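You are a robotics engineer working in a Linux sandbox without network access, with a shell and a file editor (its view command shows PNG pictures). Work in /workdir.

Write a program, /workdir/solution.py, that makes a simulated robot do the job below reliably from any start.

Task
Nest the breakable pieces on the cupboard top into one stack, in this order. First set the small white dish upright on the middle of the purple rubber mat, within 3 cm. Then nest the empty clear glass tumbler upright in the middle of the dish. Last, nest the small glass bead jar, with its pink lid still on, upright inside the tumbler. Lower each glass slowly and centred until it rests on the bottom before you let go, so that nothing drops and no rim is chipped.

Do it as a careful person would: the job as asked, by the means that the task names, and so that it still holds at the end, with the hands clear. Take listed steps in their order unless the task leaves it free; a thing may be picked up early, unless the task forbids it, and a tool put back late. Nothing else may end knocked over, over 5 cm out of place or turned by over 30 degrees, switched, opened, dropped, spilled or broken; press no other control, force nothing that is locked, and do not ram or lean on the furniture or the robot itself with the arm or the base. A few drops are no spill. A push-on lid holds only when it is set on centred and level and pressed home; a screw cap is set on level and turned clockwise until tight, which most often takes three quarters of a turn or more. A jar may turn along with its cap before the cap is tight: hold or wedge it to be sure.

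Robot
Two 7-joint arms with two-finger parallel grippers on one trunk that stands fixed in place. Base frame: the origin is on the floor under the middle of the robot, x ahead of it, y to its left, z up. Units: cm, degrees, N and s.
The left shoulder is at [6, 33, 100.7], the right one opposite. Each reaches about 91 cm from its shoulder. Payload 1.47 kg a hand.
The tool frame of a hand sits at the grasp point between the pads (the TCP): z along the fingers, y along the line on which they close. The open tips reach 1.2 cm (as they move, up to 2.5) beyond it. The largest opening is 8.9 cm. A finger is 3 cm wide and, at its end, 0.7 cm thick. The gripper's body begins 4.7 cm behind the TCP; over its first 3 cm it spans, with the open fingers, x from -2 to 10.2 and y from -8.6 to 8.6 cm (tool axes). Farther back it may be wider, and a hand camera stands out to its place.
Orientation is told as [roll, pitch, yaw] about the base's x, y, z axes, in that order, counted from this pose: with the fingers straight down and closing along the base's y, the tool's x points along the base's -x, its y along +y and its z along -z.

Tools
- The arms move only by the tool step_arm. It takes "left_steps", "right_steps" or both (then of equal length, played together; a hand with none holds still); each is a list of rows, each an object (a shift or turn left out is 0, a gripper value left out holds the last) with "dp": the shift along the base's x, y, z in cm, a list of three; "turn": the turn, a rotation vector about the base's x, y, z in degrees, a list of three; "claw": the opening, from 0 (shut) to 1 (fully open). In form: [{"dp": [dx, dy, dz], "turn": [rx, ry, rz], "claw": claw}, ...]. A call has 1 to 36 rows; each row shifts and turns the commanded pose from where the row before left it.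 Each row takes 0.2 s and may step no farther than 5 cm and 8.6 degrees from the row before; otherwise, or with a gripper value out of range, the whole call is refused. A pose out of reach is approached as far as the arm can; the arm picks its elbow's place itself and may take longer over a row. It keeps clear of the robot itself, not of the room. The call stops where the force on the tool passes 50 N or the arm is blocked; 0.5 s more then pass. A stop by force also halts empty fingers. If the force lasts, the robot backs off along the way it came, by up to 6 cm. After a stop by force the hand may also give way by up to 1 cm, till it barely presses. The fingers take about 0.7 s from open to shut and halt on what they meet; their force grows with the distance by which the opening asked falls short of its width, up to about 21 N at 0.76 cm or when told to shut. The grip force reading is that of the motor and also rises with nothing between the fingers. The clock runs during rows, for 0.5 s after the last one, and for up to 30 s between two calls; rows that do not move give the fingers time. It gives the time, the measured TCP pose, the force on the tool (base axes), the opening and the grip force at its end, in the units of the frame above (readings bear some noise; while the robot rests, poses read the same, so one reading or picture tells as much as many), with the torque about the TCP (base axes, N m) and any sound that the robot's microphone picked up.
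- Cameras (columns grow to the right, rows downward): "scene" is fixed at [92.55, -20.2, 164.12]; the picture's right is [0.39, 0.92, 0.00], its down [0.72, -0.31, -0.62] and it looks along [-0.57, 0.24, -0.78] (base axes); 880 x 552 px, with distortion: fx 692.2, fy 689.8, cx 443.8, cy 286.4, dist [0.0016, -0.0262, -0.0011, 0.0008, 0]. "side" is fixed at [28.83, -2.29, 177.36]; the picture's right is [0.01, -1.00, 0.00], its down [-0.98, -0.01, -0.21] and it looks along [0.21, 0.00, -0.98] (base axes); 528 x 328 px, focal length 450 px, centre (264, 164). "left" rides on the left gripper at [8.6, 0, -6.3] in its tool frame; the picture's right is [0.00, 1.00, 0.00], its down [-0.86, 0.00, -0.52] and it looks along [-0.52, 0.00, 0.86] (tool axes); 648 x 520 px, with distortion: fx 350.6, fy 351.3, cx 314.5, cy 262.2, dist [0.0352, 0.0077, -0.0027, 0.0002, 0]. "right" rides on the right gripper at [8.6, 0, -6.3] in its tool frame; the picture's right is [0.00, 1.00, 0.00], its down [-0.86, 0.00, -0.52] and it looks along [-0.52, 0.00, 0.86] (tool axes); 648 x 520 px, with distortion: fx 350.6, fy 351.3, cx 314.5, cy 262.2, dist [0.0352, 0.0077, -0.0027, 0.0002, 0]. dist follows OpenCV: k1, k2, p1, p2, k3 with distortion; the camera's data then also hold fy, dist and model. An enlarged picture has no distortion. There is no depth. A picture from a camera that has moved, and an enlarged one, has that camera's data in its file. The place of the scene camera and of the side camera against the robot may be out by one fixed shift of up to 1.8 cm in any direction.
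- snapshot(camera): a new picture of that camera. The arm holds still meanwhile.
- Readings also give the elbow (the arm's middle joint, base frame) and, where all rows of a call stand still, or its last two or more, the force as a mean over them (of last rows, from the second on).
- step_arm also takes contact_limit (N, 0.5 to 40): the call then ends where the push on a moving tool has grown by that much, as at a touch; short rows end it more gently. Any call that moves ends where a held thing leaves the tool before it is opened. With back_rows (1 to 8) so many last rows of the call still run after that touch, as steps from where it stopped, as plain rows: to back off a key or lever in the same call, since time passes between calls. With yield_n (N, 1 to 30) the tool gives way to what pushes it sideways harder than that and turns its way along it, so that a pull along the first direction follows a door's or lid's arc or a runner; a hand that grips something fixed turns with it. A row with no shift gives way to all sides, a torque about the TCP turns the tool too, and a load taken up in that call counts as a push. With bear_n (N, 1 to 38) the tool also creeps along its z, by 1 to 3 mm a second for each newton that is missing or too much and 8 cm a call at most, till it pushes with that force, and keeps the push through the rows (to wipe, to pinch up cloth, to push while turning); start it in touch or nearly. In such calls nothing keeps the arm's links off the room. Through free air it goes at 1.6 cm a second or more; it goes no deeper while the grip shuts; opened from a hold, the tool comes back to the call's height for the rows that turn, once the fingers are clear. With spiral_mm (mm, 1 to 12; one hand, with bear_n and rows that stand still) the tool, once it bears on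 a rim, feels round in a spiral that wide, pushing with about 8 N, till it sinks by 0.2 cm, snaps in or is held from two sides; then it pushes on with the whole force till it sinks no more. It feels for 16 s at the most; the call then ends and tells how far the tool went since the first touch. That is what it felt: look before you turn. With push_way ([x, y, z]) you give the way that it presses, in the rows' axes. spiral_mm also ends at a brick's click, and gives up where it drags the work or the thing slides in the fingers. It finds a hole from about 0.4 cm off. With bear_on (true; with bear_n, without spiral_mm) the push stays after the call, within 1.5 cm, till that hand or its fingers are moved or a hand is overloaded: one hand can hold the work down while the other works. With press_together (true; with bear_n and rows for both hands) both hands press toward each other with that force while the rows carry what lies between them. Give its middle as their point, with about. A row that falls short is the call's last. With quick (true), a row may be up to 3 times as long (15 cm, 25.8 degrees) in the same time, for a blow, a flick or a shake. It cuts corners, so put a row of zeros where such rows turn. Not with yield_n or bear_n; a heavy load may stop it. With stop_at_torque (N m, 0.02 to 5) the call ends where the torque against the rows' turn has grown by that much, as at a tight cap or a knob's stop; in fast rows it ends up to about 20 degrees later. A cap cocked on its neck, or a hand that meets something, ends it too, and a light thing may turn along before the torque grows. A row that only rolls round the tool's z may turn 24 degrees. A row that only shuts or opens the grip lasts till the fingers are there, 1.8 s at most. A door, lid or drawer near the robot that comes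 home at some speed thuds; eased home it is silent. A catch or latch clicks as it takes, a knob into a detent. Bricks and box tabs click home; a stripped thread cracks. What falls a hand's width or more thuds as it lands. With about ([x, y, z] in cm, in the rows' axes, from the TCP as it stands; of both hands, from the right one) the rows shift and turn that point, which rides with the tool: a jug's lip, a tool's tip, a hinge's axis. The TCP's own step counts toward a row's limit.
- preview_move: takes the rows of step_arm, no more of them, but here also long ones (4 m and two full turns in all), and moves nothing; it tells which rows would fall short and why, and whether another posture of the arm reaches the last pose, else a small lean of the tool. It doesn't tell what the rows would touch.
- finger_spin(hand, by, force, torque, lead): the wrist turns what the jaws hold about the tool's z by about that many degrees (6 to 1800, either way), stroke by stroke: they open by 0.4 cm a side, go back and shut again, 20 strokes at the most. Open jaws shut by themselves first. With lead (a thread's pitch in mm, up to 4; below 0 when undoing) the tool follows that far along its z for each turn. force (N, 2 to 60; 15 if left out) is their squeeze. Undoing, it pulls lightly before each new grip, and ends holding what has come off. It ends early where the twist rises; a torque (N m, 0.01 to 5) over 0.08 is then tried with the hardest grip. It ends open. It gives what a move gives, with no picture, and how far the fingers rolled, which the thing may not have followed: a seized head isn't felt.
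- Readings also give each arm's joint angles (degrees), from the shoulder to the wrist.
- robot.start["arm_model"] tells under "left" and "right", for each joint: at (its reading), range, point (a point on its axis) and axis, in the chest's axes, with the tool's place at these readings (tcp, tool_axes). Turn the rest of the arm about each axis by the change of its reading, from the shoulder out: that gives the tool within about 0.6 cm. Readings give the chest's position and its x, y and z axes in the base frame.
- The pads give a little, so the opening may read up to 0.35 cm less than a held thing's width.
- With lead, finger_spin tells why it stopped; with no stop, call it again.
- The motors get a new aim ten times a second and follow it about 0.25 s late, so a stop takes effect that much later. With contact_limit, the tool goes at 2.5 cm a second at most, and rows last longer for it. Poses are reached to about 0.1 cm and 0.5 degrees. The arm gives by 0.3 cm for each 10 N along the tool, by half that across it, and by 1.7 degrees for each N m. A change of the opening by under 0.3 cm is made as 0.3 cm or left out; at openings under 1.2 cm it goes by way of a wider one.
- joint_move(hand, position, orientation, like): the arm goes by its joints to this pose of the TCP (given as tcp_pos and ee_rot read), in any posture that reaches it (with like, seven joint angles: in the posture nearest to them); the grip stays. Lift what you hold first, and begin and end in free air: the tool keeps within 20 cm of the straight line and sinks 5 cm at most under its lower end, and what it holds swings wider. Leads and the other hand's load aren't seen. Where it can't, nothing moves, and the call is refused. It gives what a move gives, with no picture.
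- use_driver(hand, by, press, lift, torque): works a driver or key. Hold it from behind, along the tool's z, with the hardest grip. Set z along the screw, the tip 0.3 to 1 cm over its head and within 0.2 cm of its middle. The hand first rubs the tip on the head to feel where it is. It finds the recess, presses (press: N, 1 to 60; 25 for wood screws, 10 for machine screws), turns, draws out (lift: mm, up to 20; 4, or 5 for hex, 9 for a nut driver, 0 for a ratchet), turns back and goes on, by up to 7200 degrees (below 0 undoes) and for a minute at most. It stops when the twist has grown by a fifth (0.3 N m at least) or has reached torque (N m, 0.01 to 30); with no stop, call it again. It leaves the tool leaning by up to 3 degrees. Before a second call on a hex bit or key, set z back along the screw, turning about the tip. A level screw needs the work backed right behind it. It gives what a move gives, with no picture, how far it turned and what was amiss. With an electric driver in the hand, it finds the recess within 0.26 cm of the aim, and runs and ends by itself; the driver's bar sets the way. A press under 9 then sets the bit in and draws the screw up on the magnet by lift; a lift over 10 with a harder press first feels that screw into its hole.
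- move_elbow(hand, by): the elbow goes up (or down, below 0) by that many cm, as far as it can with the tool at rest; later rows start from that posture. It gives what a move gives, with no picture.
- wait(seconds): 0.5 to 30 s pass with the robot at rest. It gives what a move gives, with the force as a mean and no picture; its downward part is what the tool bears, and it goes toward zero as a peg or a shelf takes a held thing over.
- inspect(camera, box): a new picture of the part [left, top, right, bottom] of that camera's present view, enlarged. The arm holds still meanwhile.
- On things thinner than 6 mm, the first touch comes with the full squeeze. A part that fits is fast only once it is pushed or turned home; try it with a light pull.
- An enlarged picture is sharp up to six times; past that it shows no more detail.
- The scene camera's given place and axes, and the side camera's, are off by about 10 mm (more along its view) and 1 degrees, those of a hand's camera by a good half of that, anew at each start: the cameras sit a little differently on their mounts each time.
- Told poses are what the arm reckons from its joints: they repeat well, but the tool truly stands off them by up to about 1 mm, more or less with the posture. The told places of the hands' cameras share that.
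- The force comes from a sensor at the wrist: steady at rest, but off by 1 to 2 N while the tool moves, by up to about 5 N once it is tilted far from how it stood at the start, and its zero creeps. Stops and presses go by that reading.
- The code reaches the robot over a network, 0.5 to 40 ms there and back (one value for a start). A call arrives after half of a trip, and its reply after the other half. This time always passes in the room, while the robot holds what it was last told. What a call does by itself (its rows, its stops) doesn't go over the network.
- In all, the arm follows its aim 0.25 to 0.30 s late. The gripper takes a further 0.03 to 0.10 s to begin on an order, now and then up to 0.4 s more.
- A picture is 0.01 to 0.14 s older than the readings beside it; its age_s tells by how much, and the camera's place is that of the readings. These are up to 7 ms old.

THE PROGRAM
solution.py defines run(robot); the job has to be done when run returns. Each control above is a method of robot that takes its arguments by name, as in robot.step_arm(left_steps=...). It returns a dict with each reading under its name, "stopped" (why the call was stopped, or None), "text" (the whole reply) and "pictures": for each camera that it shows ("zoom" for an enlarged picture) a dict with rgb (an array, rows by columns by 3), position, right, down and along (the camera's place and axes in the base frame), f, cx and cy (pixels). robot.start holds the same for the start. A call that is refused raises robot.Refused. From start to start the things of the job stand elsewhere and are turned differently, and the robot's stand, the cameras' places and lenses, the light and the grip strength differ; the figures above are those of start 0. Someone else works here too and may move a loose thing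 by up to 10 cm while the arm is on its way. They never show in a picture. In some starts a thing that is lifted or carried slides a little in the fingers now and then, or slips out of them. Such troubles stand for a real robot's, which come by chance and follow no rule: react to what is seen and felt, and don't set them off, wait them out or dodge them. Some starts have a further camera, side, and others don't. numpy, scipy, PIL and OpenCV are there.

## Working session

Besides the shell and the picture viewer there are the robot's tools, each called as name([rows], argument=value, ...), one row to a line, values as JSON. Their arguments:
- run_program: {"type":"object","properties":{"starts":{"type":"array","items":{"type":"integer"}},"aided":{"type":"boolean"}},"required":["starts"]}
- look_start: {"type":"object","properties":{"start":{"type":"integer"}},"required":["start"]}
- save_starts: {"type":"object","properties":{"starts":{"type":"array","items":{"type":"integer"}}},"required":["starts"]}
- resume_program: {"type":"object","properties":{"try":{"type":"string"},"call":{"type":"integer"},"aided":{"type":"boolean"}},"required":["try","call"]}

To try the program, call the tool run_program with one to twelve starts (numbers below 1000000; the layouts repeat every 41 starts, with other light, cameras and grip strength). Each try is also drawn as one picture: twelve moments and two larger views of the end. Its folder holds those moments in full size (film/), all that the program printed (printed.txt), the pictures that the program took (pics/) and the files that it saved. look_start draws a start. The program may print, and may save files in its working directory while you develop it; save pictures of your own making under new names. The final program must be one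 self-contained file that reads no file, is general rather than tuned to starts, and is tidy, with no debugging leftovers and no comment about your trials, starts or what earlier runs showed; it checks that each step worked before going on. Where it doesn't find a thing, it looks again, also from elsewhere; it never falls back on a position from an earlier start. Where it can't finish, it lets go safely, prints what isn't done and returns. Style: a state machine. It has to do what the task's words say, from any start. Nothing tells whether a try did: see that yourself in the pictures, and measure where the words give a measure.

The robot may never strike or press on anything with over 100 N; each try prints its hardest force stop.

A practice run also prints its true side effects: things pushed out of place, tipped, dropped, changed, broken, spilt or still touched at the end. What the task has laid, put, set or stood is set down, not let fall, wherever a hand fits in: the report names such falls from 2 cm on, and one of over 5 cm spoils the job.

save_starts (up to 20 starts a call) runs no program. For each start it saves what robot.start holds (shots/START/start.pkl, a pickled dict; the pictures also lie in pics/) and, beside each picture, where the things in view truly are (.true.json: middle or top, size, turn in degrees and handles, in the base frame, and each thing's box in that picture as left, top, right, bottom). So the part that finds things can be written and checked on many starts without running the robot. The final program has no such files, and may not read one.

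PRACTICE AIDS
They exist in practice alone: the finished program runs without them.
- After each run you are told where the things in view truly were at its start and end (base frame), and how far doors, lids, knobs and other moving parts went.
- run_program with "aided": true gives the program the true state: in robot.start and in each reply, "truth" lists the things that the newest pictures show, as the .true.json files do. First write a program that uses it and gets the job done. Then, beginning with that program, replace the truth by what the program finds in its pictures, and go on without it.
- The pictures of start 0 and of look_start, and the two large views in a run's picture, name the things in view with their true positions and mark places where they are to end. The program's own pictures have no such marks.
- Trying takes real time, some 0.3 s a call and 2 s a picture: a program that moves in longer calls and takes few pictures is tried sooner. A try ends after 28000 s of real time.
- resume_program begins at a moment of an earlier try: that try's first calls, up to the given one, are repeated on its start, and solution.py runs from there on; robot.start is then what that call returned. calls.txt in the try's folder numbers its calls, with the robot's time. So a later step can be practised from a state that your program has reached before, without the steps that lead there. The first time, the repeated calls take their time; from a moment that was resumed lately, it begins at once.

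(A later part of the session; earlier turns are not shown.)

View /workdir/dev/m1.png

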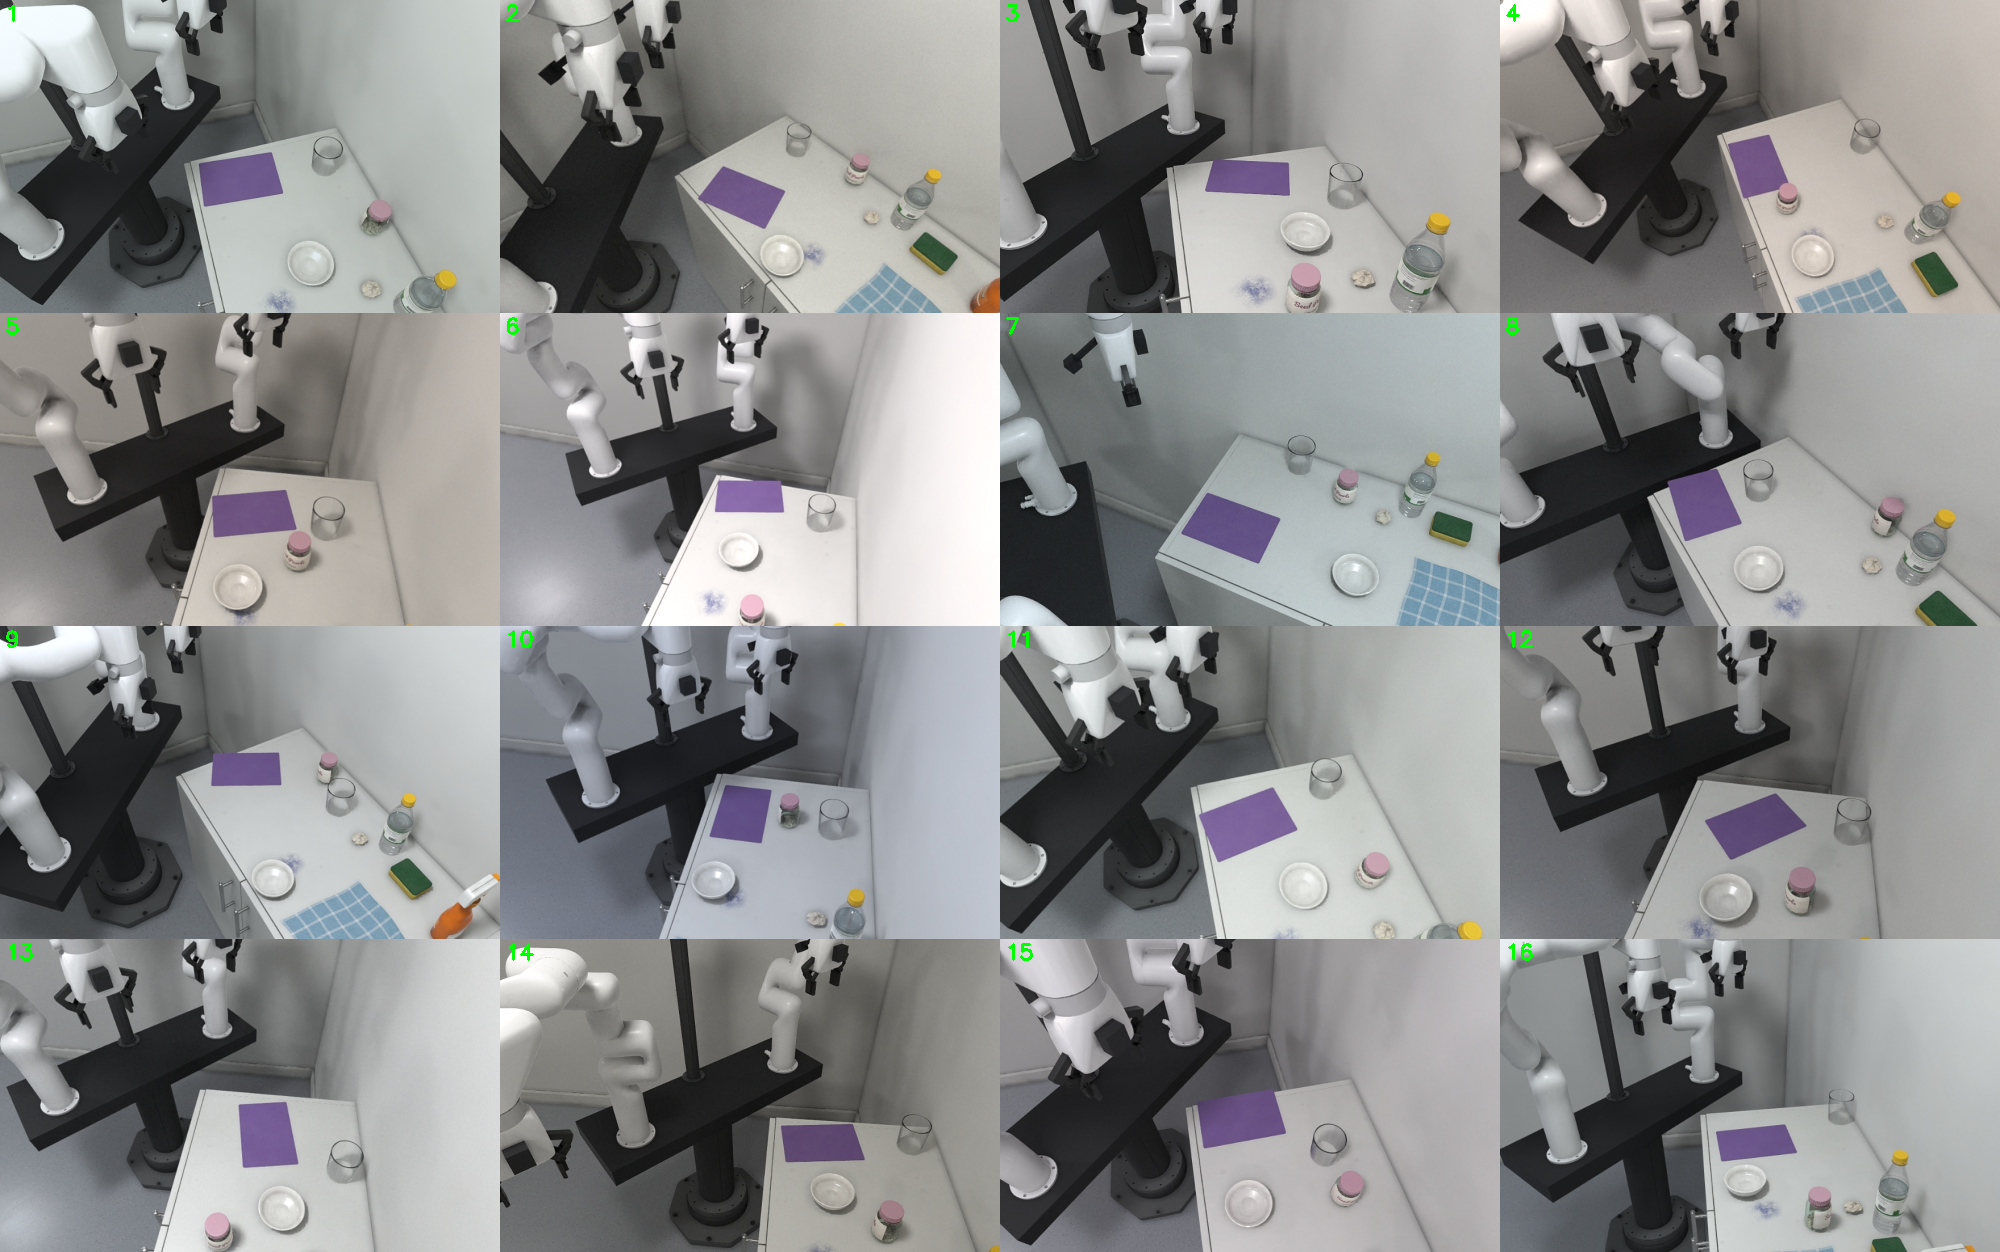

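View /workdir/dev/m2.png

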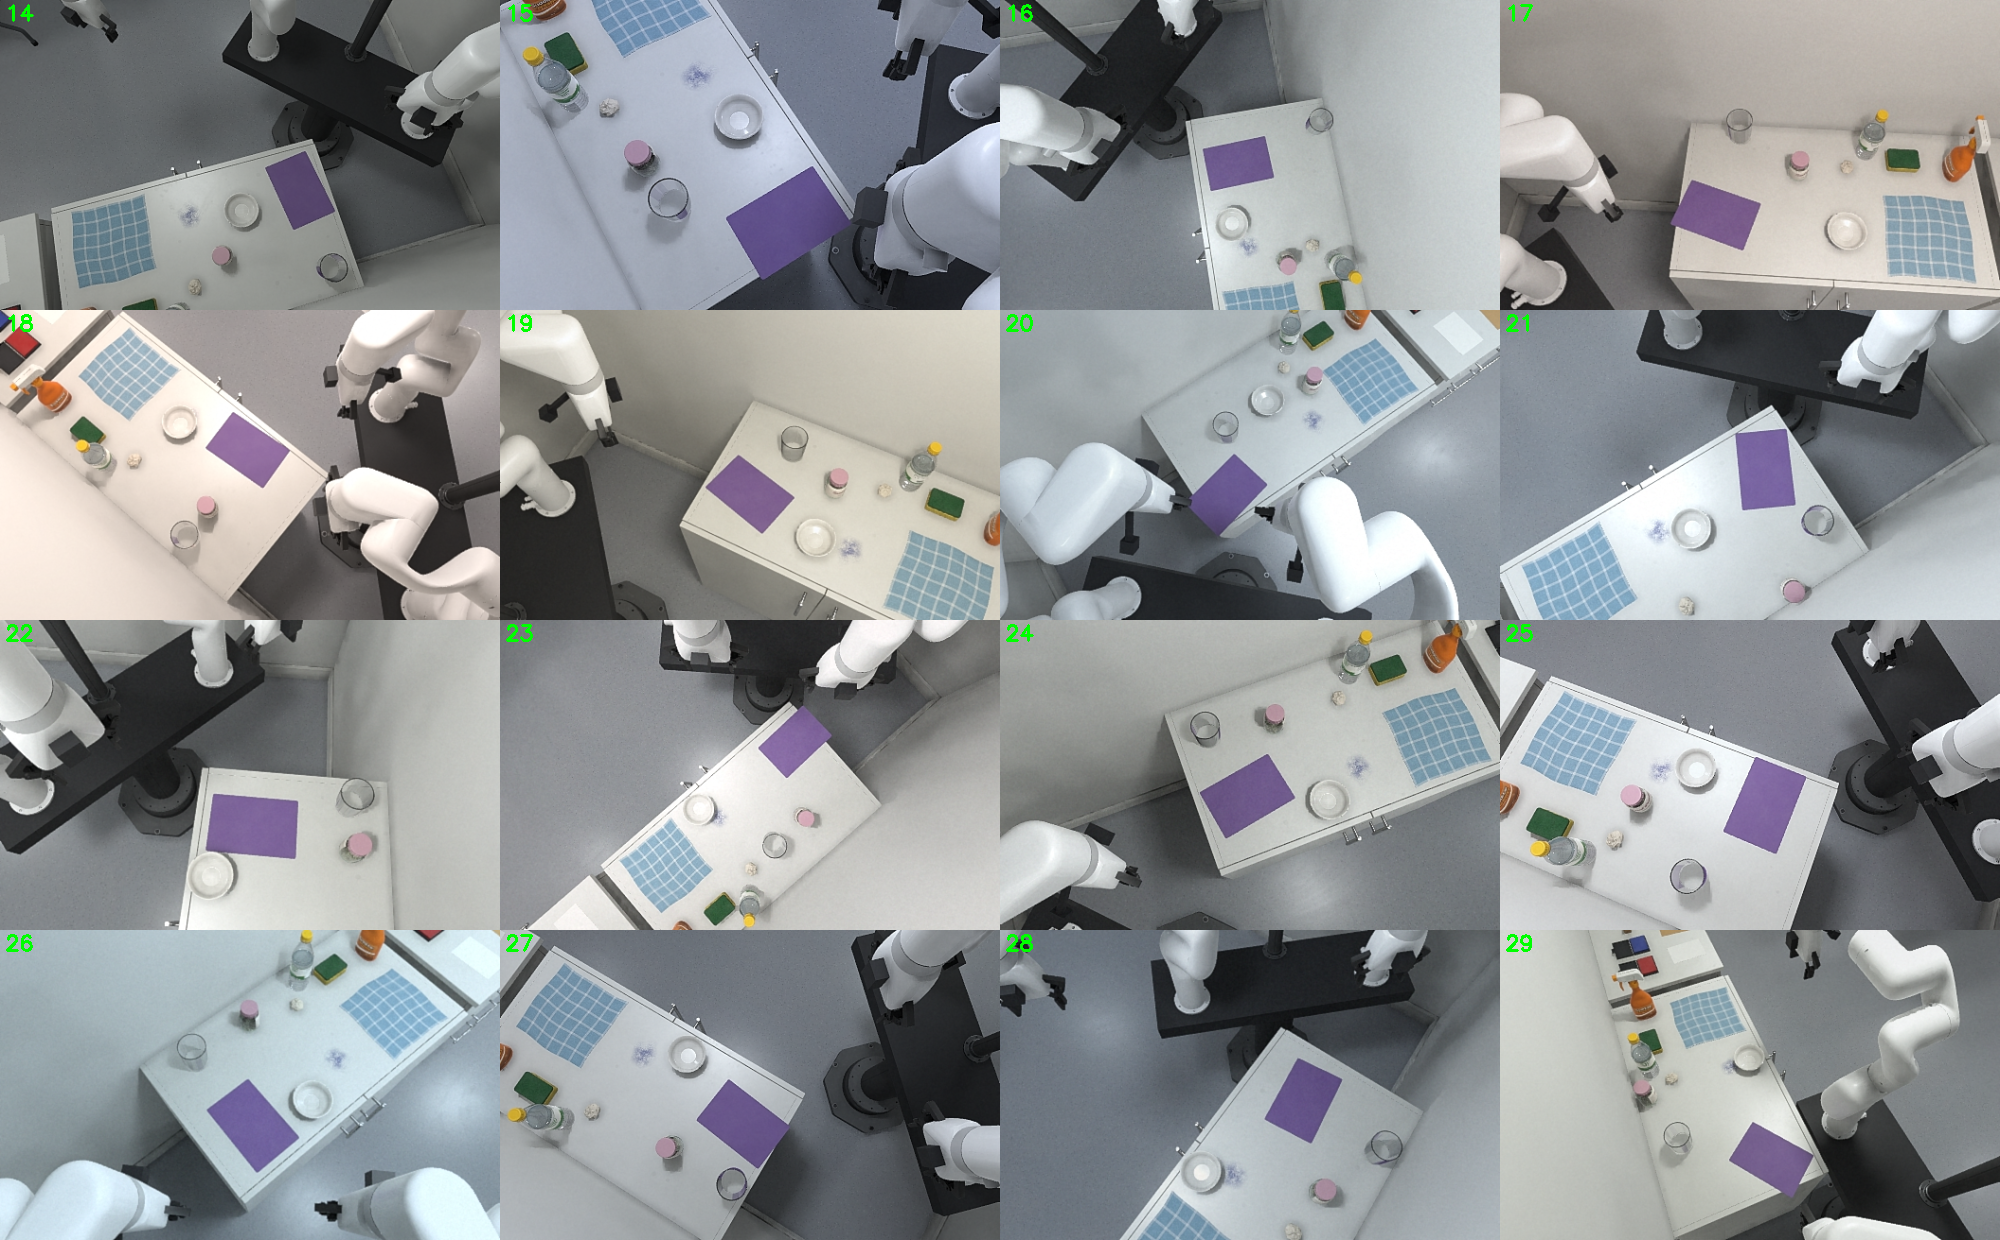

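save_starts(starts=[30,31,32,33,34,35,36,37,38,39,40])

```text
shots/30: start.pkl, pics/000_scene.true.json, pics/000_right.true.json, pics/000_left.true.json, pics/000_side.true.json
shots/31: start.pkl, pics/000_scene.true.json, pics/000_right.true.json, pics/000_left.true.json, pics/000_side.true.json
shots/32: start.pkl, pics/000_scene.true.json, pics/000_right.true.json, pics/000_left.true.json, pics/000_side.true.json
shots/33: start.pkl, pics/000_scene.true.json, pics/000_right.true.json, pics/000_left.true.json, pics/000_side.true.json
shots/34: start.pkl, pics/000_scene.true.json, pics/000_right.true.json, pics/000_left.true.json, pics/000_side.true.json
shots/35: start.pkl, pics/000_scene.true.json, pics/000_right.true.json, pics/000_left.true.json, pics/000_side.true.json
shots/36: start.pkl, pics/000_scene.true.json, pics/000_right.true.json, pics/000_left.true.json, pics/000_side.true.json
shots/37: start.pkl, pics/000_scene.true.json, pics/000_right.true.json, pics/000_left.true.json, pics/000_side.true.json
shots/38: start.pkl, pics/000_scene.true.json, pics/000_right.true.json, pics/000_left.true.json, pics/000_side.true.json
shots/39: start.pkl, pics/000_scene.true.json, pics/000_right.true.json, pics/000_left.true.json, pics/000_side.true.json
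shots/40: start.pkl, pics/000_scene.true.json, pics/000_right.true.json, pics/000_left.true.json, pics/000_side.true.json
```

```bash
cd /workdir; cat > dev/common.py <<'E'
import pickle, json, glob, os, sys
import numpy as np
def load(s):
    d=pickle.load(open(f'/workdir/shots/{s}/start.pkl','rb'))
    T={}
    for f in glob.glob(f'/workdir/shots/{s}/pics/*.true.json'):
        for t in json.load(open(f))['things']: T[t['name']]=t
    m={'bead jar':'jar','purple embossing mat':'mat','small white dish':'dish','tumbler':'tumbler'}
    return d,{m.get(k,k):v for k,v in T.items()}
E
cat > dev/reach.py <<'E'
from common import *
for s in range(41):
    d,T=load(s)
    o=f'{s:2d} {len(d["pictures"])} '
    for n in ['mat','dish','tumbler','jar']:
        c=np.array(T[n]['centre'][:2])
        o+=f'{n} ({c[0]:5.1f},{c[1]:5.1f}) L{np.linalg.norm(c-[6,33]):3.0f} R{np.linalg.norm(c-[6,-33]):3.0f} | '
    print(o, [k for k in T if k not in ('mat','dish','tumbler','jar','bead jar lid')], set(tuple(T[n]['foot_top_z']) for n in ['dish']))
E
cd dev; python3 reach.py
```

```text
 0 4 mat ( 48.1, -5.6) L 57 R 50 | dish ( 53.9,-21.5) L 73 R 49 | tumbler ( 58.4, 16.7) L 55 R 72 | jar ( 73.7,  7.8) L 72 R 79 |  [] {(82.0, 85.6)}
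 1 4 mat ( 47.9,  8.1) L 49 R 59 | dish ( 76.2, -6.8) L 81 R 75 | tumbler ( 67.8, 23.5) L 63 R 84 | jar ( 86.1, 11.3) L 83 R 92 |  [] {(82.0, 85.6)}
 2 4 mat ( 56.6,  3.1) L 59 R 62 | dish ( 69.1,-16.8) L 80 R 65 | tumbler ( 73.0, 24.6) L 68 R 88 | jar ( 91.4, 13.2) L 88 R 97 |  [] {(82.0, 85.6)}
 3 4 mat ( 49.8,  9.9) L 50 R 61 | dish ( 72.8, -4.2) L 76 R 73 | tumbler ( 75.4, 13.4) L 72 R 83 | jar ( 79.4,-20.1) L 91 R 75 |  [] {(82.0, 85.6)}
 4 4 mat ( 52.5,  2.5) L 56 R 59 | dish ( 79.1,-20.1) L 90 R 74 | tumbler ( 81.5, 23.8) L 76 R 94 | jar ( 67.1, -8.1) L 74 R 66 |  [] {(82.0, 85.6)}
 5 4 mat ( 52.0,  1.6) L 56 R 58 | dish ( 69.4,-15.8) L 80 R 66 | tumbler ( 68.7, 13.2) L 66 R 78 | jar ( 71.6,  0.4) L 73 R 74 |  [] {(82.0, 85.6)}
 6 4 mat ( 56.7,  6.0) L 57 R 64 | dish ( 75.7, -9.0) L 81 R 74 | tumbler ( 78.1, 18.0) L 74 R 88 | jar ( 93.9,-15.8) L101 R 90 |  [] {(82.0, 85.6)}
 7 4 mat ( 51.8, -0.1) L 57 R 56 | dish ( 74.7,-25.6) L 90 R 69 | tumbler ( 77.8, 13.3) L 74 R 85 | jar ( 84.6, -2.0) L 86 R 84 |  [] {(82.0, 85.6)}
 8 4 mat ( 38.3, 12.2) L 38 R 56 | dish ( 65.3, 13.0) L 63 R 75 | tumbler ( 44.0, 26.9) L 38 R 71 | jar ( 71.8, 46.6) L 67 R103 |  [] {(82.0, 85.6)}
 9 4 mat ( 55.3, 10.8) L 54 R 66 | dish ( 74.1,-28.8) L 92 R 68 | tumbler ( 86.8,  2.0) L 87 R 88 | jar ( 81.5, 13.2) L 78 R 89 |  [] {(82.0, 85.6)}
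10 4 mat ( 46.9, -2.3) L 54 R 51 | dish ( 64.9,-23.5) L 82 R 60 | tumbler ( 68.0, 14.3) L 65 R 78 | jar ( 58.2,  6.4) L 59 R 65 |  [] {(82.0, 85.6)}
11 4 mat ( 54.2,  6.8) L 55 R 63 | dish ( 74.8, -2.1) L 77 R 75 | tumbler ( 66.6, 26.7) L 61 R 85 | jar ( 87.0,  8.5) L 85 R 91 |  [] {(82.0, 85.6)}
12 4 mat ( 59.2, -2.2) L 64 R 61 | dish ( 75.3,-21.1) L 88 R 70 | tumbler ( 76.1, 14.7) L 72 R 85 | jar ( 83.9, -8.5) L 88 R 82 |  [] {(82.0, 85.6)}
13 4 mat ( 64.2, 10.3) L 62 R 73 | dish ( 84.9, -2.8) L 87 R 84 | tumbler ( 86.3, 17.2) L 82 R 95 | jar ( 80.8,-18.1) L 91 R 76 |  [] {(82.0, 85.6)}
14 4 mat ( 52.0,  5.4) L 54 R 60 | dish ( 67.7, -7.7) L 74 R 67 | tumbler ( 69.6, 24.1) L 64 R 85 | jar ( 82.6, -5.8) L 86 R 81 |  [] {(82.0, 85.6)}
15 4 mat ( 45.3, 10.5) L 45 R 59 | dish ( 61.2, -9.1) L 69 R 60 | tumbler ( 69.9, 13.2) L 67 R 79 | jar ( 78.7,  5.7) L 78 R 82 |  [] {(82.0, 85.6)}
16 4 mat ( 58.1, -0.3) L 62 R 62 | dish ( 68.4,-18.3) L 81 R 64 | tumbler ( 72.8, 26.4) L 67 R 89 | jar ( 89.8,-17.8) L 98 R 85 |  [] {(82.0, 85.6)}
17 4 mat ( 55.2, 13.7) L 53 R 68 | dish ( 78.7,-15.5) L 87 R 75 | tumbler ( 78.1, 29.4) L 72 R 95 | jar ( 82.2,  7.4) L 80 R 86 |  [] {(82.0, 85.6)}
18 4 mat ( 55.3,-19.8) L 72 R 51 | dish ( 75.9,-29.8) L 94 R 70 | tumbler ( 75.5,  6.0) L 75 R 80 | jar ( 68.9, -2.0) L 72 R 70 |  [] {(82.0, 85.6)}
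19 4 mat ( 63.6, 11.5) L 61 R 73 | dish ( 75.9, -8.9) L 81 R 74 | tumbler ( 80.8, 20.2) L 76 R 92 | jar ( 87.7,  3.8) L 87 R 90 |  [] {(82.0, 85.6)}
20 4 mat ( 44.1,  5.7) L 47 R 54 | dish ( 77.0, -1.8) L 79 R 78 | tumbler ( 64.1,  9.4) L 63 R 72 | jar ( 85.6,-15.1) L 93 R 82 |  [] {(82.0, 85.6)}
21 4 mat ( 46.2,  3.5) L 50 R 54 | dish ( 67.4,-12.4) L 76 R 65 | tumbler ( 58.0, 20.2) L 54 R 74 | jar ( 76.9, 17.8) L 73 R 87 |  [] {(82.0, 85.6)}
22 4 mat ( 55.2,  8.5) L 55 R 64 | dish ( 58.5, -7.6) L 66 R 58 | tumbler ( 66.9, 31.3) L 61 R 89 | jar ( 75.8, 22.9) L 71 R 89 |  [] {(82.0, 85.6)}
23 4 mat ( 45.0,  7.6) L 47 R 56 | dish ( 71.1,-24.7) L 87 R 66 | tumbler ( 80.9,  2.0) L 81 R 83 | jar ( 71.3, 11.6) L 69 R 79 |  [] {(82.0, 85.6)}
24 4 mat ( 64.1,  4.0) L 65 R 69 | dish ( 71.6,-17.3) L 83 R 67 | tumbler ( 75.3, 21.6) L 70 R 88 | jar ( 86.3,  5.7) L 85 R 89 |  [] {(82.0, 85.6)}
25 4 mat ( 61.9, -1.6) L 66 R 64 | dish ( 75.3,-17.6) L 86 R 71 | tumbler ( 86.5,  8.0) L 84 R 90 | jar ( 92.1,-15.3) L 99 R 88 |  [] {(82.0, 85.6)}
26 4 mat ( 58.7,  5.0) L 60 R 65 | dish ( 66.4,-10.9) L 75 R 64 | tumbler ( 76.2, 23.5) L 71 R 90 | jar ( 90.1,  9.1) L 87 R 94 |  [] {(82.0, 85.6)}
27 4 mat ( 67.8,  5.2) L 68 R 73 | dish ( 78.6,-17.8) L 89 R 74 | tumbler ( 74.2, 20.0) L 69 R 86 | jar ( 88.6,  6.7) L 87 R 92 |  [] {(82.0, 85.6)}
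28 4 mat ( 52.0, -4.2) L 59 R 54 | dish ( 68.1,-37.0) L 94 R 62 | tumbler ( 71.1, 12.0) L 68 R 79 | jar ( 79.1, -6.3) L 83 R 78 |  [] {(82.0, 85.6)}
29 4 mat ( 34.7,-28.8) L 68 R 29 | dish ( 27.8,-64.4) L100 R 38 | tumbler ( 59.5,-44.0) L 94 R 55 | jar ( 65.4,-63.5) L113 R 67 |  [] {(82.0, 85.6)}
30 4 mat ( 55.2,  8.5) L 55 R 64 | dish ( 70.0, -6.4) L 75 R 69 | tumbler ( 68.6, 21.9) L 64 R 83 | jar ( 79.9,  9.2) L 78 R 85 |  [] {(82.0, 85.6)}
31 4 mat ( 59.6, 14.1) L 57 R 71 | dish ( 85.2,-16.6) L 93 R 81 | tumbler ( 70.3, 29.0) L 64 R 89 | jar ( 88.2,  6.0) L 87 R 91 |  [] {(82.0, 85.6)}
32 4 mat ( 45.2,  7.0) L 47 R 56 | dish ( 63.6,-24.1) L 81 R 58 | tumbler ( 63.1, 18.0) L 59 R 77 | jar ( 62.7, -3.0) L 67 R 64 |  [] {(82.0, 85.6)}
33 4 mat ( 55.2,-11.3) L 66 R 54 | dish ( 77.6,-32.2) L 97 R 72 | tumbler ( 87.8,  1.4) L 88 R 89 | jar ( 78.3, -7.8) L 83 R 77 |  [] {(82.0, 85.6)}
34 4 mat ( 41.1, 18.8) L 38 R 63 | dish ( 72.4, 13.8) L 69 R 81 | tumbler ( 42.2, 38.5) L 37 R 80 | jar ( 68.9, 52.0) L 66 R106 |  [] {(82.0, 85.6)}
35 4 mat ( 59.1, 11.3) L 57 R 69 | dish ( 80.1, -7.1) L 84 R 78 | tumbler ( 73.0, 27.4) L 67 R 90 | jar ( 84.6,  8.6) L 82 R 89 |  [] {(82.0, 85.6)}
36 4 mat ( 48.4, -1.6) L 55 R 53 | dish ( 62.4, -6.8) L 69 R 62 | tumbler ( 62.6, 20.3) L 58 R 78 | jar ( 85.4, -5.6) L 88 R 84 |  [] {(82.0, 85.6)}
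37 4 mat ( 51.1, -4.0) L 58 R 54 | dish ( 73.8,-13.8) L 82 R 70 | tumbler ( 61.2,  9.8) L 60 R 70 | jar ( 86.3,  0.5) L 87 R 87 |  [] {(82.0, 85.6)}
38 4 mat ( 56.8,  8.5) L 56 R 66 | dish ( 79.2,-20.2) L 90 R 74 | tumbler ( 69.9,  2.9) L 71 R 73 | jar ( 83.9,  4.8) L 83 R 87 |  [] {(82.0, 85.6)}
39 4 mat ( 46.2, -0.8) L 53 R 52 | dish ( 67.4, -9.1) L 74 R 66 | tumbler ( 73.6, 18.2) L 69 R 85 | jar ( 80.6,  2.7) L 81 R 83 |  [] {(82.0, 85.6)}
40 4 mat ( 44.5,  2.8) L 49 R 53 | dish ( 74.8, -4.4) L 78 R 75 | tumbler ( 69.7, 12.5) L 67 R 78 | jar ( 87.9,  0.1) L 88 R 88 |  [] {(82.0, 85.6)}
```

```bash
cd /workdir; cat > dev/base.py <<'E'
import numpy as np, pickle, cv2
from scipy.spatial.transform import Rotation as Rot
R0=np.diag([-1.,1,-1])
def rot_of(rpy): return Rot.from_euler('xyz',rpy,degrees=True).as_matrix()@R0
def tool(az,tilt,roll=0):
    # fingers lean by tilt toward azimuth az; roll 0: camera below/behind, 180: camera above/ahead
    return Rot.from_euler('ZYZ',[az,-tilt,roll],degrees=True).as_matrix()@R0
class H:
    def __init__(s,robot): s.r=robot; s.last=robot.start; s.n=0; s.log=[]
    def pose(s,h): return np.array(s.last[h+'_tcp_pos'],float), rot_of(s.last[h+'_ee_rot'])
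    def call(s,name,**k):
        s.last=getattr(s.r,name)(**k); return s.last
    def rows(s,h,p,R,claw=None,step=4.5,ang=8.0):
        p0,Ra=s.pose(h); rv=np.degrees(Rot.from_matrix(R@Ra.T).as_rotvec()); d=np.array(p)-p0
        n=max(1,int(np.ceil(max(np.linalg.norm(d)/step,np.linalg.norm(rv)/ang))))
        row={'dp':(d/n).tolist(),'turn':(rv/n).tolist()}
        if claw is not None: row['claw']=claw
        return [row]*n
    def go(s,h,p,R,claw=None,step=4.5,ang=8.0,**k):
        rows=s.rows(h,p,R,claw,step,ang)
        for i in range(0,len(rows),36):
            r=s.call('step_arm',**{h+'_steps':rows[i:i+36]},**k)
            if r['stopped']: break
        q,Q=s.pose(h)
        print('go',h,np.round(p,2),'->',q,'rot err %.2f'%np.degrees(Rot.from_matrix(R@Q.T).magnitude()),r['stopped'],r[h+'_force'],r[h+'_width'],r[h+'_joint angles'],r['clock'],list(r.get('pictures',{})))
        return r
    def claw(s,h,c):
        r=s.call('step_arm',**{h+'_steps':[{'claw':c}]}); print('claw',c,r[h+'_width'],r[h+'_finger_force'],r[h+'_force'],r[h+'_ft_torque'],r['stopped']); return r
    def snap(s,cam,name,box=None):
        r=s.r.inspect(camera=cam,box=box) if box else s.r.snapshot(camera=cam)
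        p=r['pictures']['zoom' if box else cam]
        pickle.dump({'pic':p,'state':{k:v for k,v in s.last.items() if k not in('pictures',)},'truth':r.get('truth')},open(name+'.pkl','wb'))
        cv2.imwrite(name+'.png',p['rgb'][:,:,::-1])
        return p
def truth(r):
    m={'bead jar':'jar','purple embossing mat':'mat','small white dish':'dish','tumbler':'tumbler'}
    t=r['truth']; t=t['things'] if isinstance(t,dict) else t
    return {m.get(x['name'],x['name']):x for x in t}
E
cat > dev/e1.py <<'E'
def run(robot):
    h=H(robot); print(robot.start['truth'])
    T=truth(robot.start)
    d=np.array(T['dish']['centre']); t=np.array(T['tumbler']['centre']); j=np.array(T['jar']['centre'])
    h.snap('scene','sc_hand',[100,0,340,220])
    r=h.go('right',d+[0,0,22],tool(0,0)); print(r['text'])
    h.snap('right','dish_a')
    h.go('right',d+[0,0,10],tool(0,0))
    h.snap('right','dish_b')
    h.snap('right','dish_bz',[170,120,460,400])
    h.go('right',d+[-8,0,10],tool(0,35))
    h.snap('right','dish_c')
    h.snap('right','dish_cz',[170,100,460,380])
    h.go('right',[34,-25,115],tool(0,0))
    h.go('left',t+[-10,0,20],tool(0,0))
    h.snap('left','t_a')
    h.go('left',t+[-10,0,10],tool(0,30))
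    h.snap('left','t_b')
    h.go('left',t+[-10,-12,8],tool(0,40))
    h.snap('left','t_c')
    h.snap('scene','sc2')
    print(robot.preview_move(left_steps=[{'dp':[50,0,0]}]))
E
cat dev/base.py dev/e1.py > solution.py
```

```text
(no output)
```

run_program(starts=[0], aided=true)

```text
start 0: the program ran to its end; ended at 11 s after 18 calls; force stops 0; side effects: none; picture: runs/004_start0/film.png
truly, at the start (base frame, cm): small white dish middle [53.9, -21.5, 83.8], turned 75.0 degrees; purple embossing mat middle [48.1, -5.6, 82.1], turned -45.0 degrees; tumbler middle [58.4, 16.7, 86.6], turned 86.0 degrees; bead jar middle [73.7, 7.8, 86.6], turned -83.0 degrees
truly, at the end (base frame, cm): small white dish middle [53.9, -21.5, 83.8], turned 75.0 degrees; purple embossing mat middle [48.1, -5.6, 82.1], turned -45.0 degrees; tumbler middle [58.4, 16.7, 86.6], turned 86.0 degrees; bead jar middle [73.7, 7.8, 86.6], turned -83.0 degrees; bead jar lid middle [73.7, 7.8, 90.9], turned -83.0 degrees
01]
left_width: 8.89
left_finger_force: 0.0
left_joint angles: [49.4, -17.7, -12.8, 97.4, -4.0, 99.8, -143.4]
left_elbow: [4.3, 36.8, 130.19]
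right_tcp_pos: [53.89, -21.6, 105.7]
right_ee_rot: [0.0, 0.1, 0.0]
right_force: [0.2, 0.0, 0.0]
right_ft_torque: [0.0, 0.02, 0.01]
right_width: 8.89
right_finger_force: 0.0
right_joint angles: [68.6, 4.6, -57.5, 99.1, 4.0, 78.5, -169.7]
right_elbow: [12.01, -29.81, 129.71]
right joints allow a turn about the tool's z of: [360.0, 0.0]
chest position: [-0.01, -0.0, 100.71]
chest axes: [[1.0, 0.0001, 0.0], [-0.0001, 1.0, 0.0], [0.0, 0.0, 1.0]]
go right [ 53.9 -21.5  93.8] -> [ 53.84 -21.47  93.87] rot err 0.10 None [0.0, -0.1, 0.1] 8.89 [68.4, 10.7, -57.8, 114.5, 10.4, 60.3, -174.1] 3.3 []
go right [ 45.9 -21.5  93.8] -> [ 45.88 -21.5   93.72] rot err 0.19 None [0.0, -0.1, -0.2] 8.89 [48.8, -28.4, -33.6, 155.8, -63.7, 25.8, -112.8] 5.0 []
go right [ 34 -25 115] -> [ 34.06 -24.91 115.04] rot err 0.42 None [0.0, -0.5, -0.5] 8.89 [61.7, -40.0, -26.6, 115.9, -17.0, 100.1, -142.5] 6.9 []
go left [ 48.4  16.7 106.6] -> [ 48.36  16.72 106.5 ] rot err 0.17 None [-0.1, -0.1, 0.1] 8.89 [44.4, -5.3, -22.1, 106.2, -2.1, 78.8, -157.1] 8.4 []
go left [48.4 16.7 96.6] -> [48.38 16.7  96.7 ] rot err 0.20 None [0.0, 0.3, 0.2] 8.89 [36.4, -18.7, -12.7, 145.5, -33.9, 28.7, -130.1] 10.0 []
go left [48.4  4.7 94.6] -> [48.43  4.68 94.57] rot err 0.34 None [0.1, 0.2, -0.2] 8.89 [34.1, -4.7, 4.2, 136.4, -58.6, 27.6, -93.0] 11.2 []
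{'stopped': None, 'text': 'left hand would fall short: row 1 (row 1: the arm is stretched; short by 12.0 cm and 0.0 degrees; no clear posture reaches the last pose from here)', 'left hand would fall short': 'row 1 (row 1: the arm is stretched; short by 12.0 cm and 0.0 degrees; no clear posture reaches the last pose from here)', 'truth': [{'name': 'small white dish', 'centre': [53.9, -21.5, 83.8], 'size': [11.0, 10.7, 3.6], 'yaw': 75.0, 'tilt': 0, 'foot_top_z': [82.0, 85.6]}, {'name': 'purple embossing mat', 'centre': [48.1, -5.6, 82.1], 'size': [15.2, 22.6, 0.1], 'yaw': -45.0, 'tilt': 0, 'foot_top_z': [82.0, 82.1]}, {'name': 'tumbler', 'centre': [58.4, 16.7, 86.6], 'size': [8.0, 7.8, 9.2], 'yaw': 86.0, 'tilt': 0, 'foot_top_z': [82.0, 91.2]}, {'name': 'bead jar', 'centre': [73.7, 7.8, 86.6], 'size': [6.0, 6.0, 9.3], 'yaw': -83.0, 'tilt': 0, 'foot_top_z': [82.0, 91.3]}, {'name': 'bead jar lid', 'centre': [73.7, 7.8, 90.9], 'size': [5.1, 5.1, 1.5], 'yaw': -83.0, 'tilt': 0, 'foot_top_z': [90.1, 91.6]}], 'pictures': {}}
```

```bash
cd /workdir/runs/004_start0; ls . pics; cat calls.txt | head -30; python3 -c "
import cv2,numpy as np
n=['dish_a','dish_b','dish_bz','dish_cz','t_a','t_c']
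ims=[cv2.imread(x+'.png') for x in n]; print([i.shape for i in ims])
ims=[cv2.resize(i,(648,520)) for i in ims]
cv2.imwrite('/workdir/dev/m.png',np.vstack([np.hstack(ims[:3]),np.hstack(ims[3:])]))"
```

```text
.:
calls.txt
dish_a.pkl
dish_a.png
dish_b.pkl
dish_b.png
dish_bz.pkl
dish_bz.png
dish_c.pkl
dish_c.png
dish_cz.pkl
dish_cz.png
film
film.png
pics
printed.txt
sc2.pkl
sc2.png
sc_hand.pkl
sc_hand.png
solution.py
t_a.pkl
t_a.png
t_b.pkl
t_b.png
t_c.pkl
t_c.png

pics:
000_left.json
000_left.png
000_right.json
000_right.png
000_scene.json
000_scene.png
000_side.json
000_side.png
001_zoom.json
001_zoom.png
003_right.json
003_right.png
005_right.json
005_right.png
006_zoom.json
006_zoom.png
008_right.json
008_right.png
009_zoom.json
009_zoom.png
013_left.json
013_left.png
015_left.json
015_left.png
018_left.json
018_left.png
019_scene.json
019_scene.png
1 0.1 s inspect
2 2.0 s step_arm
3 2.1 s snapshot
4 3.3 s step_arm
5 3.3 s snapshot
6 3.4 s inspect
7 5.0 s step_arm
8 5.0 s snapshot
9 5.1 s inspect
10 6.9 s step_arm
11 8.4 s step_arm
12 8.4 s snapshot
13 10.0 s step_arm
14 10.0 s snapshot
15 11.2 s step_arm
16 11.2 s snapshot
17 11.3 s snapshot
18 11.4 s preview_move
[(520, 648, 3), (520, 648, 3), (520, 648, 3), (520, 648, 3), (520, 648, 3), (520, 648, 3)]
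```

View /workdir/dev/m.png

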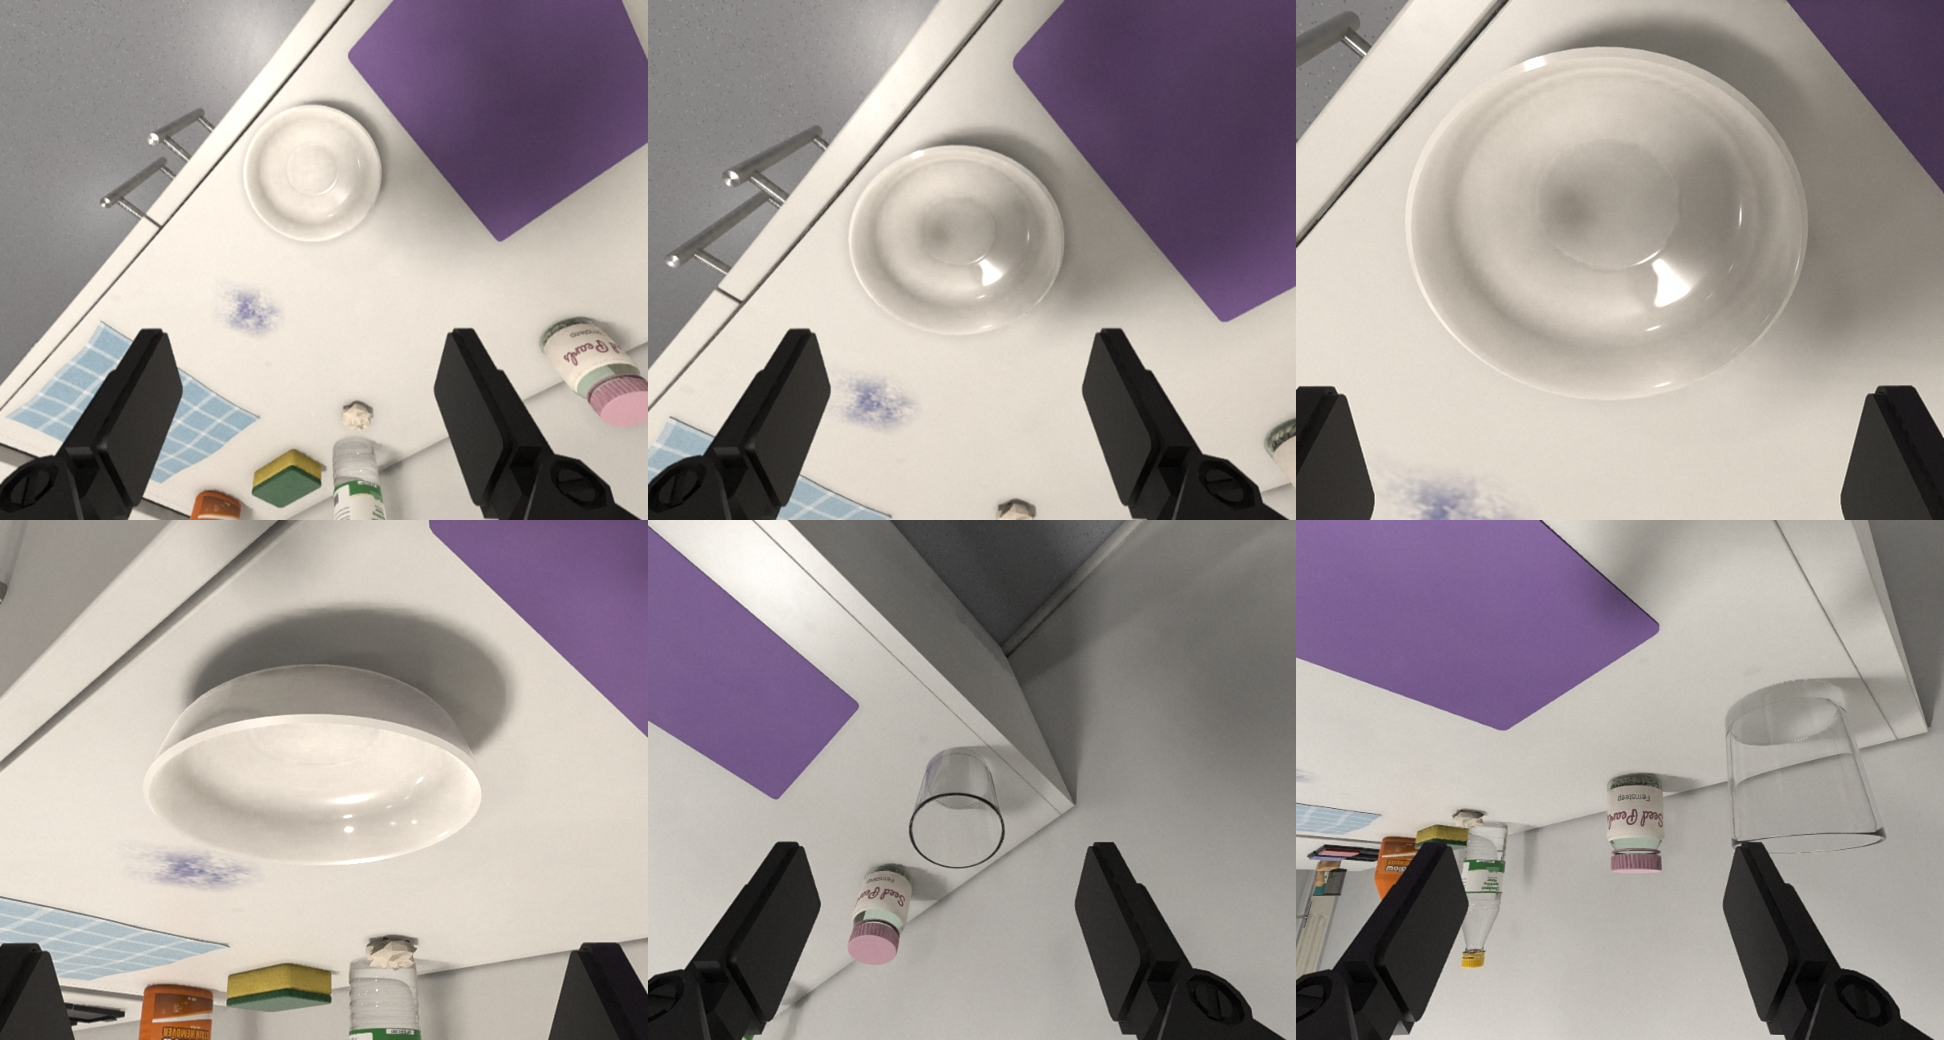

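```bash
cd /workdir; cat > dev/e2.py <<'E'
def look(cam_pos, target, up):
    # tool pose whose camera at cam_pos looks at target; picture down = -up
    a=np.array(target,float)-cam_pos; a/=np.linalg.norm(a)
    r=np.cross(-np.array(up,float),a); r/=np.linalg.norm(r); d=np.cross(a,r)
    C=np.array([[0,1,0],[-0.8564,0,-0.5164],[-0.5164,0,0.8564]]).T
    R=np.array([r,d,a]).T@C.T
    return np.array(cam_pos)-R@[8.6,0,-6.3],R
def run(robot):
    h=H(robot)
    T=truth(robot.start)
    d=np.array(T['dish']['centre']); t=np.array(T['tumbler']['centre']); j=np.array(T['jar']['centre'])
    h.go('right',[40,-40,110],tool(0,0))
    h.go('left',[42,8,108],tool(0,0))
    p,R=look(np.array([42,-40,118.]),[42,8,118],[0,0,-1])
    print(p,R)
    h.go('right',[45,-35,112],tool(45,30))
    h.go('right',p,R)
    h.snap('right','hand_side')
    h.snap('right','hand_side_z',[190,130,450,390])
    h.go('left',[42,8,108],tool(0,0,-45))
    h.go('left',[42,8,108],tool(0,0,-90))
    h.snap('right','hand_front_z',[190,130,450,390])
    h.claw('left',0.68)
    h.snap('right','hand_front_z68',[190,130,450,390])
    h.claw('left',0.2)
    h.snap('right','hand_front_z20',[190,130,450,390])
    h.claw('left',1)
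    h.go('left',[42,8,108],tool(0,0,0))
    h.go('right',[45,-35,112],tool(45,30))
    h.go('right',[35,-40,112],tool(0,0))
    h.go('left',[48.4,4.7,94.6],tool(0,40))
    h.go('left',[48.4,8.7,93.6],tool(10,52))
    h.snap('left','t_d')
    p=h.snap('left','t_dz',[330,130,560,360])
    h.go('left',[62,0,93.6],tool(20,52))
    h.snap('left','j_d')
    p=h.snap('left','j_dz',[290,130,490,330])
E
cat dev/base.py dev/e2.py > solution.py
```

```text
(no output)
```

run_program(starts=[0], aided=true)

```text
start 0: the program ran to its end; ended at 26 s after 24 calls; force stops 0; side effects: none; picture: runs/005_start0/film.png
truly, at the start (base frame, cm): small white dish middle [53.9, -21.5, 83.8], turned 75.0 degrees; purple embossing mat middle [48.1, -5.6, 82.1], turned -45.0 degrees; tumbler middle [58.4, 16.7, 86.6], turned 86.0 degrees; bead jar middle [73.7, 7.8, 86.6], turned -83.0 degrees
truly, at the end (base frame, cm): small white dish middle [53.9, -21.5, 83.8], turned 75.0 degrees; purple embossing mat middle [48.1, -5.6, 82.1], turned -45.0 degrees; tumbler middle [60.7, 9.7, 86.6], turned 88.0 degrees; bead jar middle [73.7, 7.8, 86.6], turned -83.0 degrees; bead jar lid middle [73.7, 7.8, 90.9], turned -83.0 degrees; crumpled paper ball middle [87.5, -15.7, 83.2], turned -135.0 degrees; water bottle middle [96.2, -15.5, 92.6], turned -135.0 degrees; lid middle [96.2, -15.5, 103.0], turned -135.0 degrees
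go right [ 40 -40 110] -> [ 40.   -39.95 109.93] rot err 0.24 None [-0.1, 0.1, 0.2] 8.89 [63.1, -46.7, -46.6, 116.8, -32.1, 98.0, -157.9] 1.8 []
go left [ 42   8 108] -> [ 41.99   7.99 108.07] rot err 0.17 None [-0.2, 0.2, 0.6] 8.89 [49.2, -8.0, -13.2, 106.7, -1.9, 81.2, -143.5] 3.0 []
[ 42.      -30.16364 122.11172] [[ 0.     -1.      0.    ]
 [-0.5164  0.      0.8564]
 [-0.8564  0.     -0.5164]]
go right [ 45 -35 112] -> [ 45.01 -35.   112.01] rot err 0.33 None [-0.6, -0.1, 0.2] 8.89 [97.4, -93.5, -38.5, 122.8, -62.2, 103.5, -175.2] 5.0 []
go right [ 42.   -30.16 122.11] -> [ 42.4  -30.78 120.78] rot err 6.59 None [-0.4, -0.2, -0.1] 8.89 [175.4, -103.0, 28.8, 102.8, -81.1, 152.6, -175.5] 6.9 []
go left [ 42   8 108] -> [ 42.13   8.04 108.  ] rot err 0.30 None [0.3, 0.2, 0.6] 8.89 [108.6, -20.3, -62.4, 106.2, -17.8, 83.7, -175.5] 9.2 []
go left [ 42   8 108] -> [ 41.88   7.88 107.89] rot err 1.10 None [-0.2, 0.0, 0.2] 8.89 [175.2, -95.1, -30.3, 98.5, -85.2, 149.2, -175.4] 10.9 []
claw 0.68 6.08 0.1 [0.0, -0.3, 0.0] [0.05, 0.0, -0.01] None
claw 0.2 1.76 0.0 [0.0, -0.2, 0.0] [0.03, -0.01, -0.01] None
claw 1 8.89 0.1 [0.1, -0.3, 0.0] [0.04, 0.01, -0.01] None
go left [ 42   8 108] -> [ 41.99   8.03 107.93] rot err 0.28 None [-0.3, -0.1, -0.1] 8.89 [155.0, -78.1, -49.7, 100.2, -67.3, 125.9, -92.9] 17.9 []
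go right [ 45 -35 112] -> [ 44.98 -35.07 112.  ] rot err 0.37 None [-0.1, 0.3, 0.7] 8.89 [149.0, -111.8, 0.5, 119.8, -89.5, 151.3, -163.3] 19.6 []
go right [ 35 -40 112] -> [ 34.96 -39.89 111.99] rot err 0.22 None [-0.1, 0.0, 0.1] 8.89 [126.2, -93.9, -19.7, 109.5, -53.3, 155.1, -103.3] 21.6 []
go left [48.4  4.7 94.6] -> [48.35  4.73 94.7 ] rot err 0.34 None [0.0, 0.1, 0.0] 8.89 [144.1, -86.3, -69.0, 135.4, -112.8, 106.9, -88.5] 23.2 []
go left [48.4  8.7 93.6] -> [48.44  8.69 93.57] rot err 0.74 None [0.1, 0.3, -0.4] 8.89 [139.7, -82.4, -74.0, 144.7, -123.0, 111.6, -75.8] 24.2 []
go left [62.   0.  93.6] -> [6.201e+01 1.000e-02 9.351e+01] rot err 0.75 None [0.4, 0.4, -0.3] 8.89 [166.5, -80.1, -83.8, 103.8, -129.4, 109.5, -79.5] 25.7 []
```

```bash
cd /workdir/runs/005_start0; python3 -c "
import cv2,numpy as np
n=['hand_side_z','hand_front_z','hand_front_z20','t_d','t_dz','j_dz']
ims=[cv2.imread(x+'.png') for x in n]; print([i.shape for i in ims])
ims=[cv2.resize(i[::-1,::-1] if k>2 else i,(648,520)) for k,i in enumerate(ims)]
cv2.imwrite('/workdir/dev/m.png',np.vstack([np.hstack(ims[:3]),np.hstack(ims[3:])]))"
```

```text
[(520, 648, 3), (520, 648, 3), (520, 648, 3), (520, 648, 3), (520, 648, 3), (520, 648, 3)]
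```

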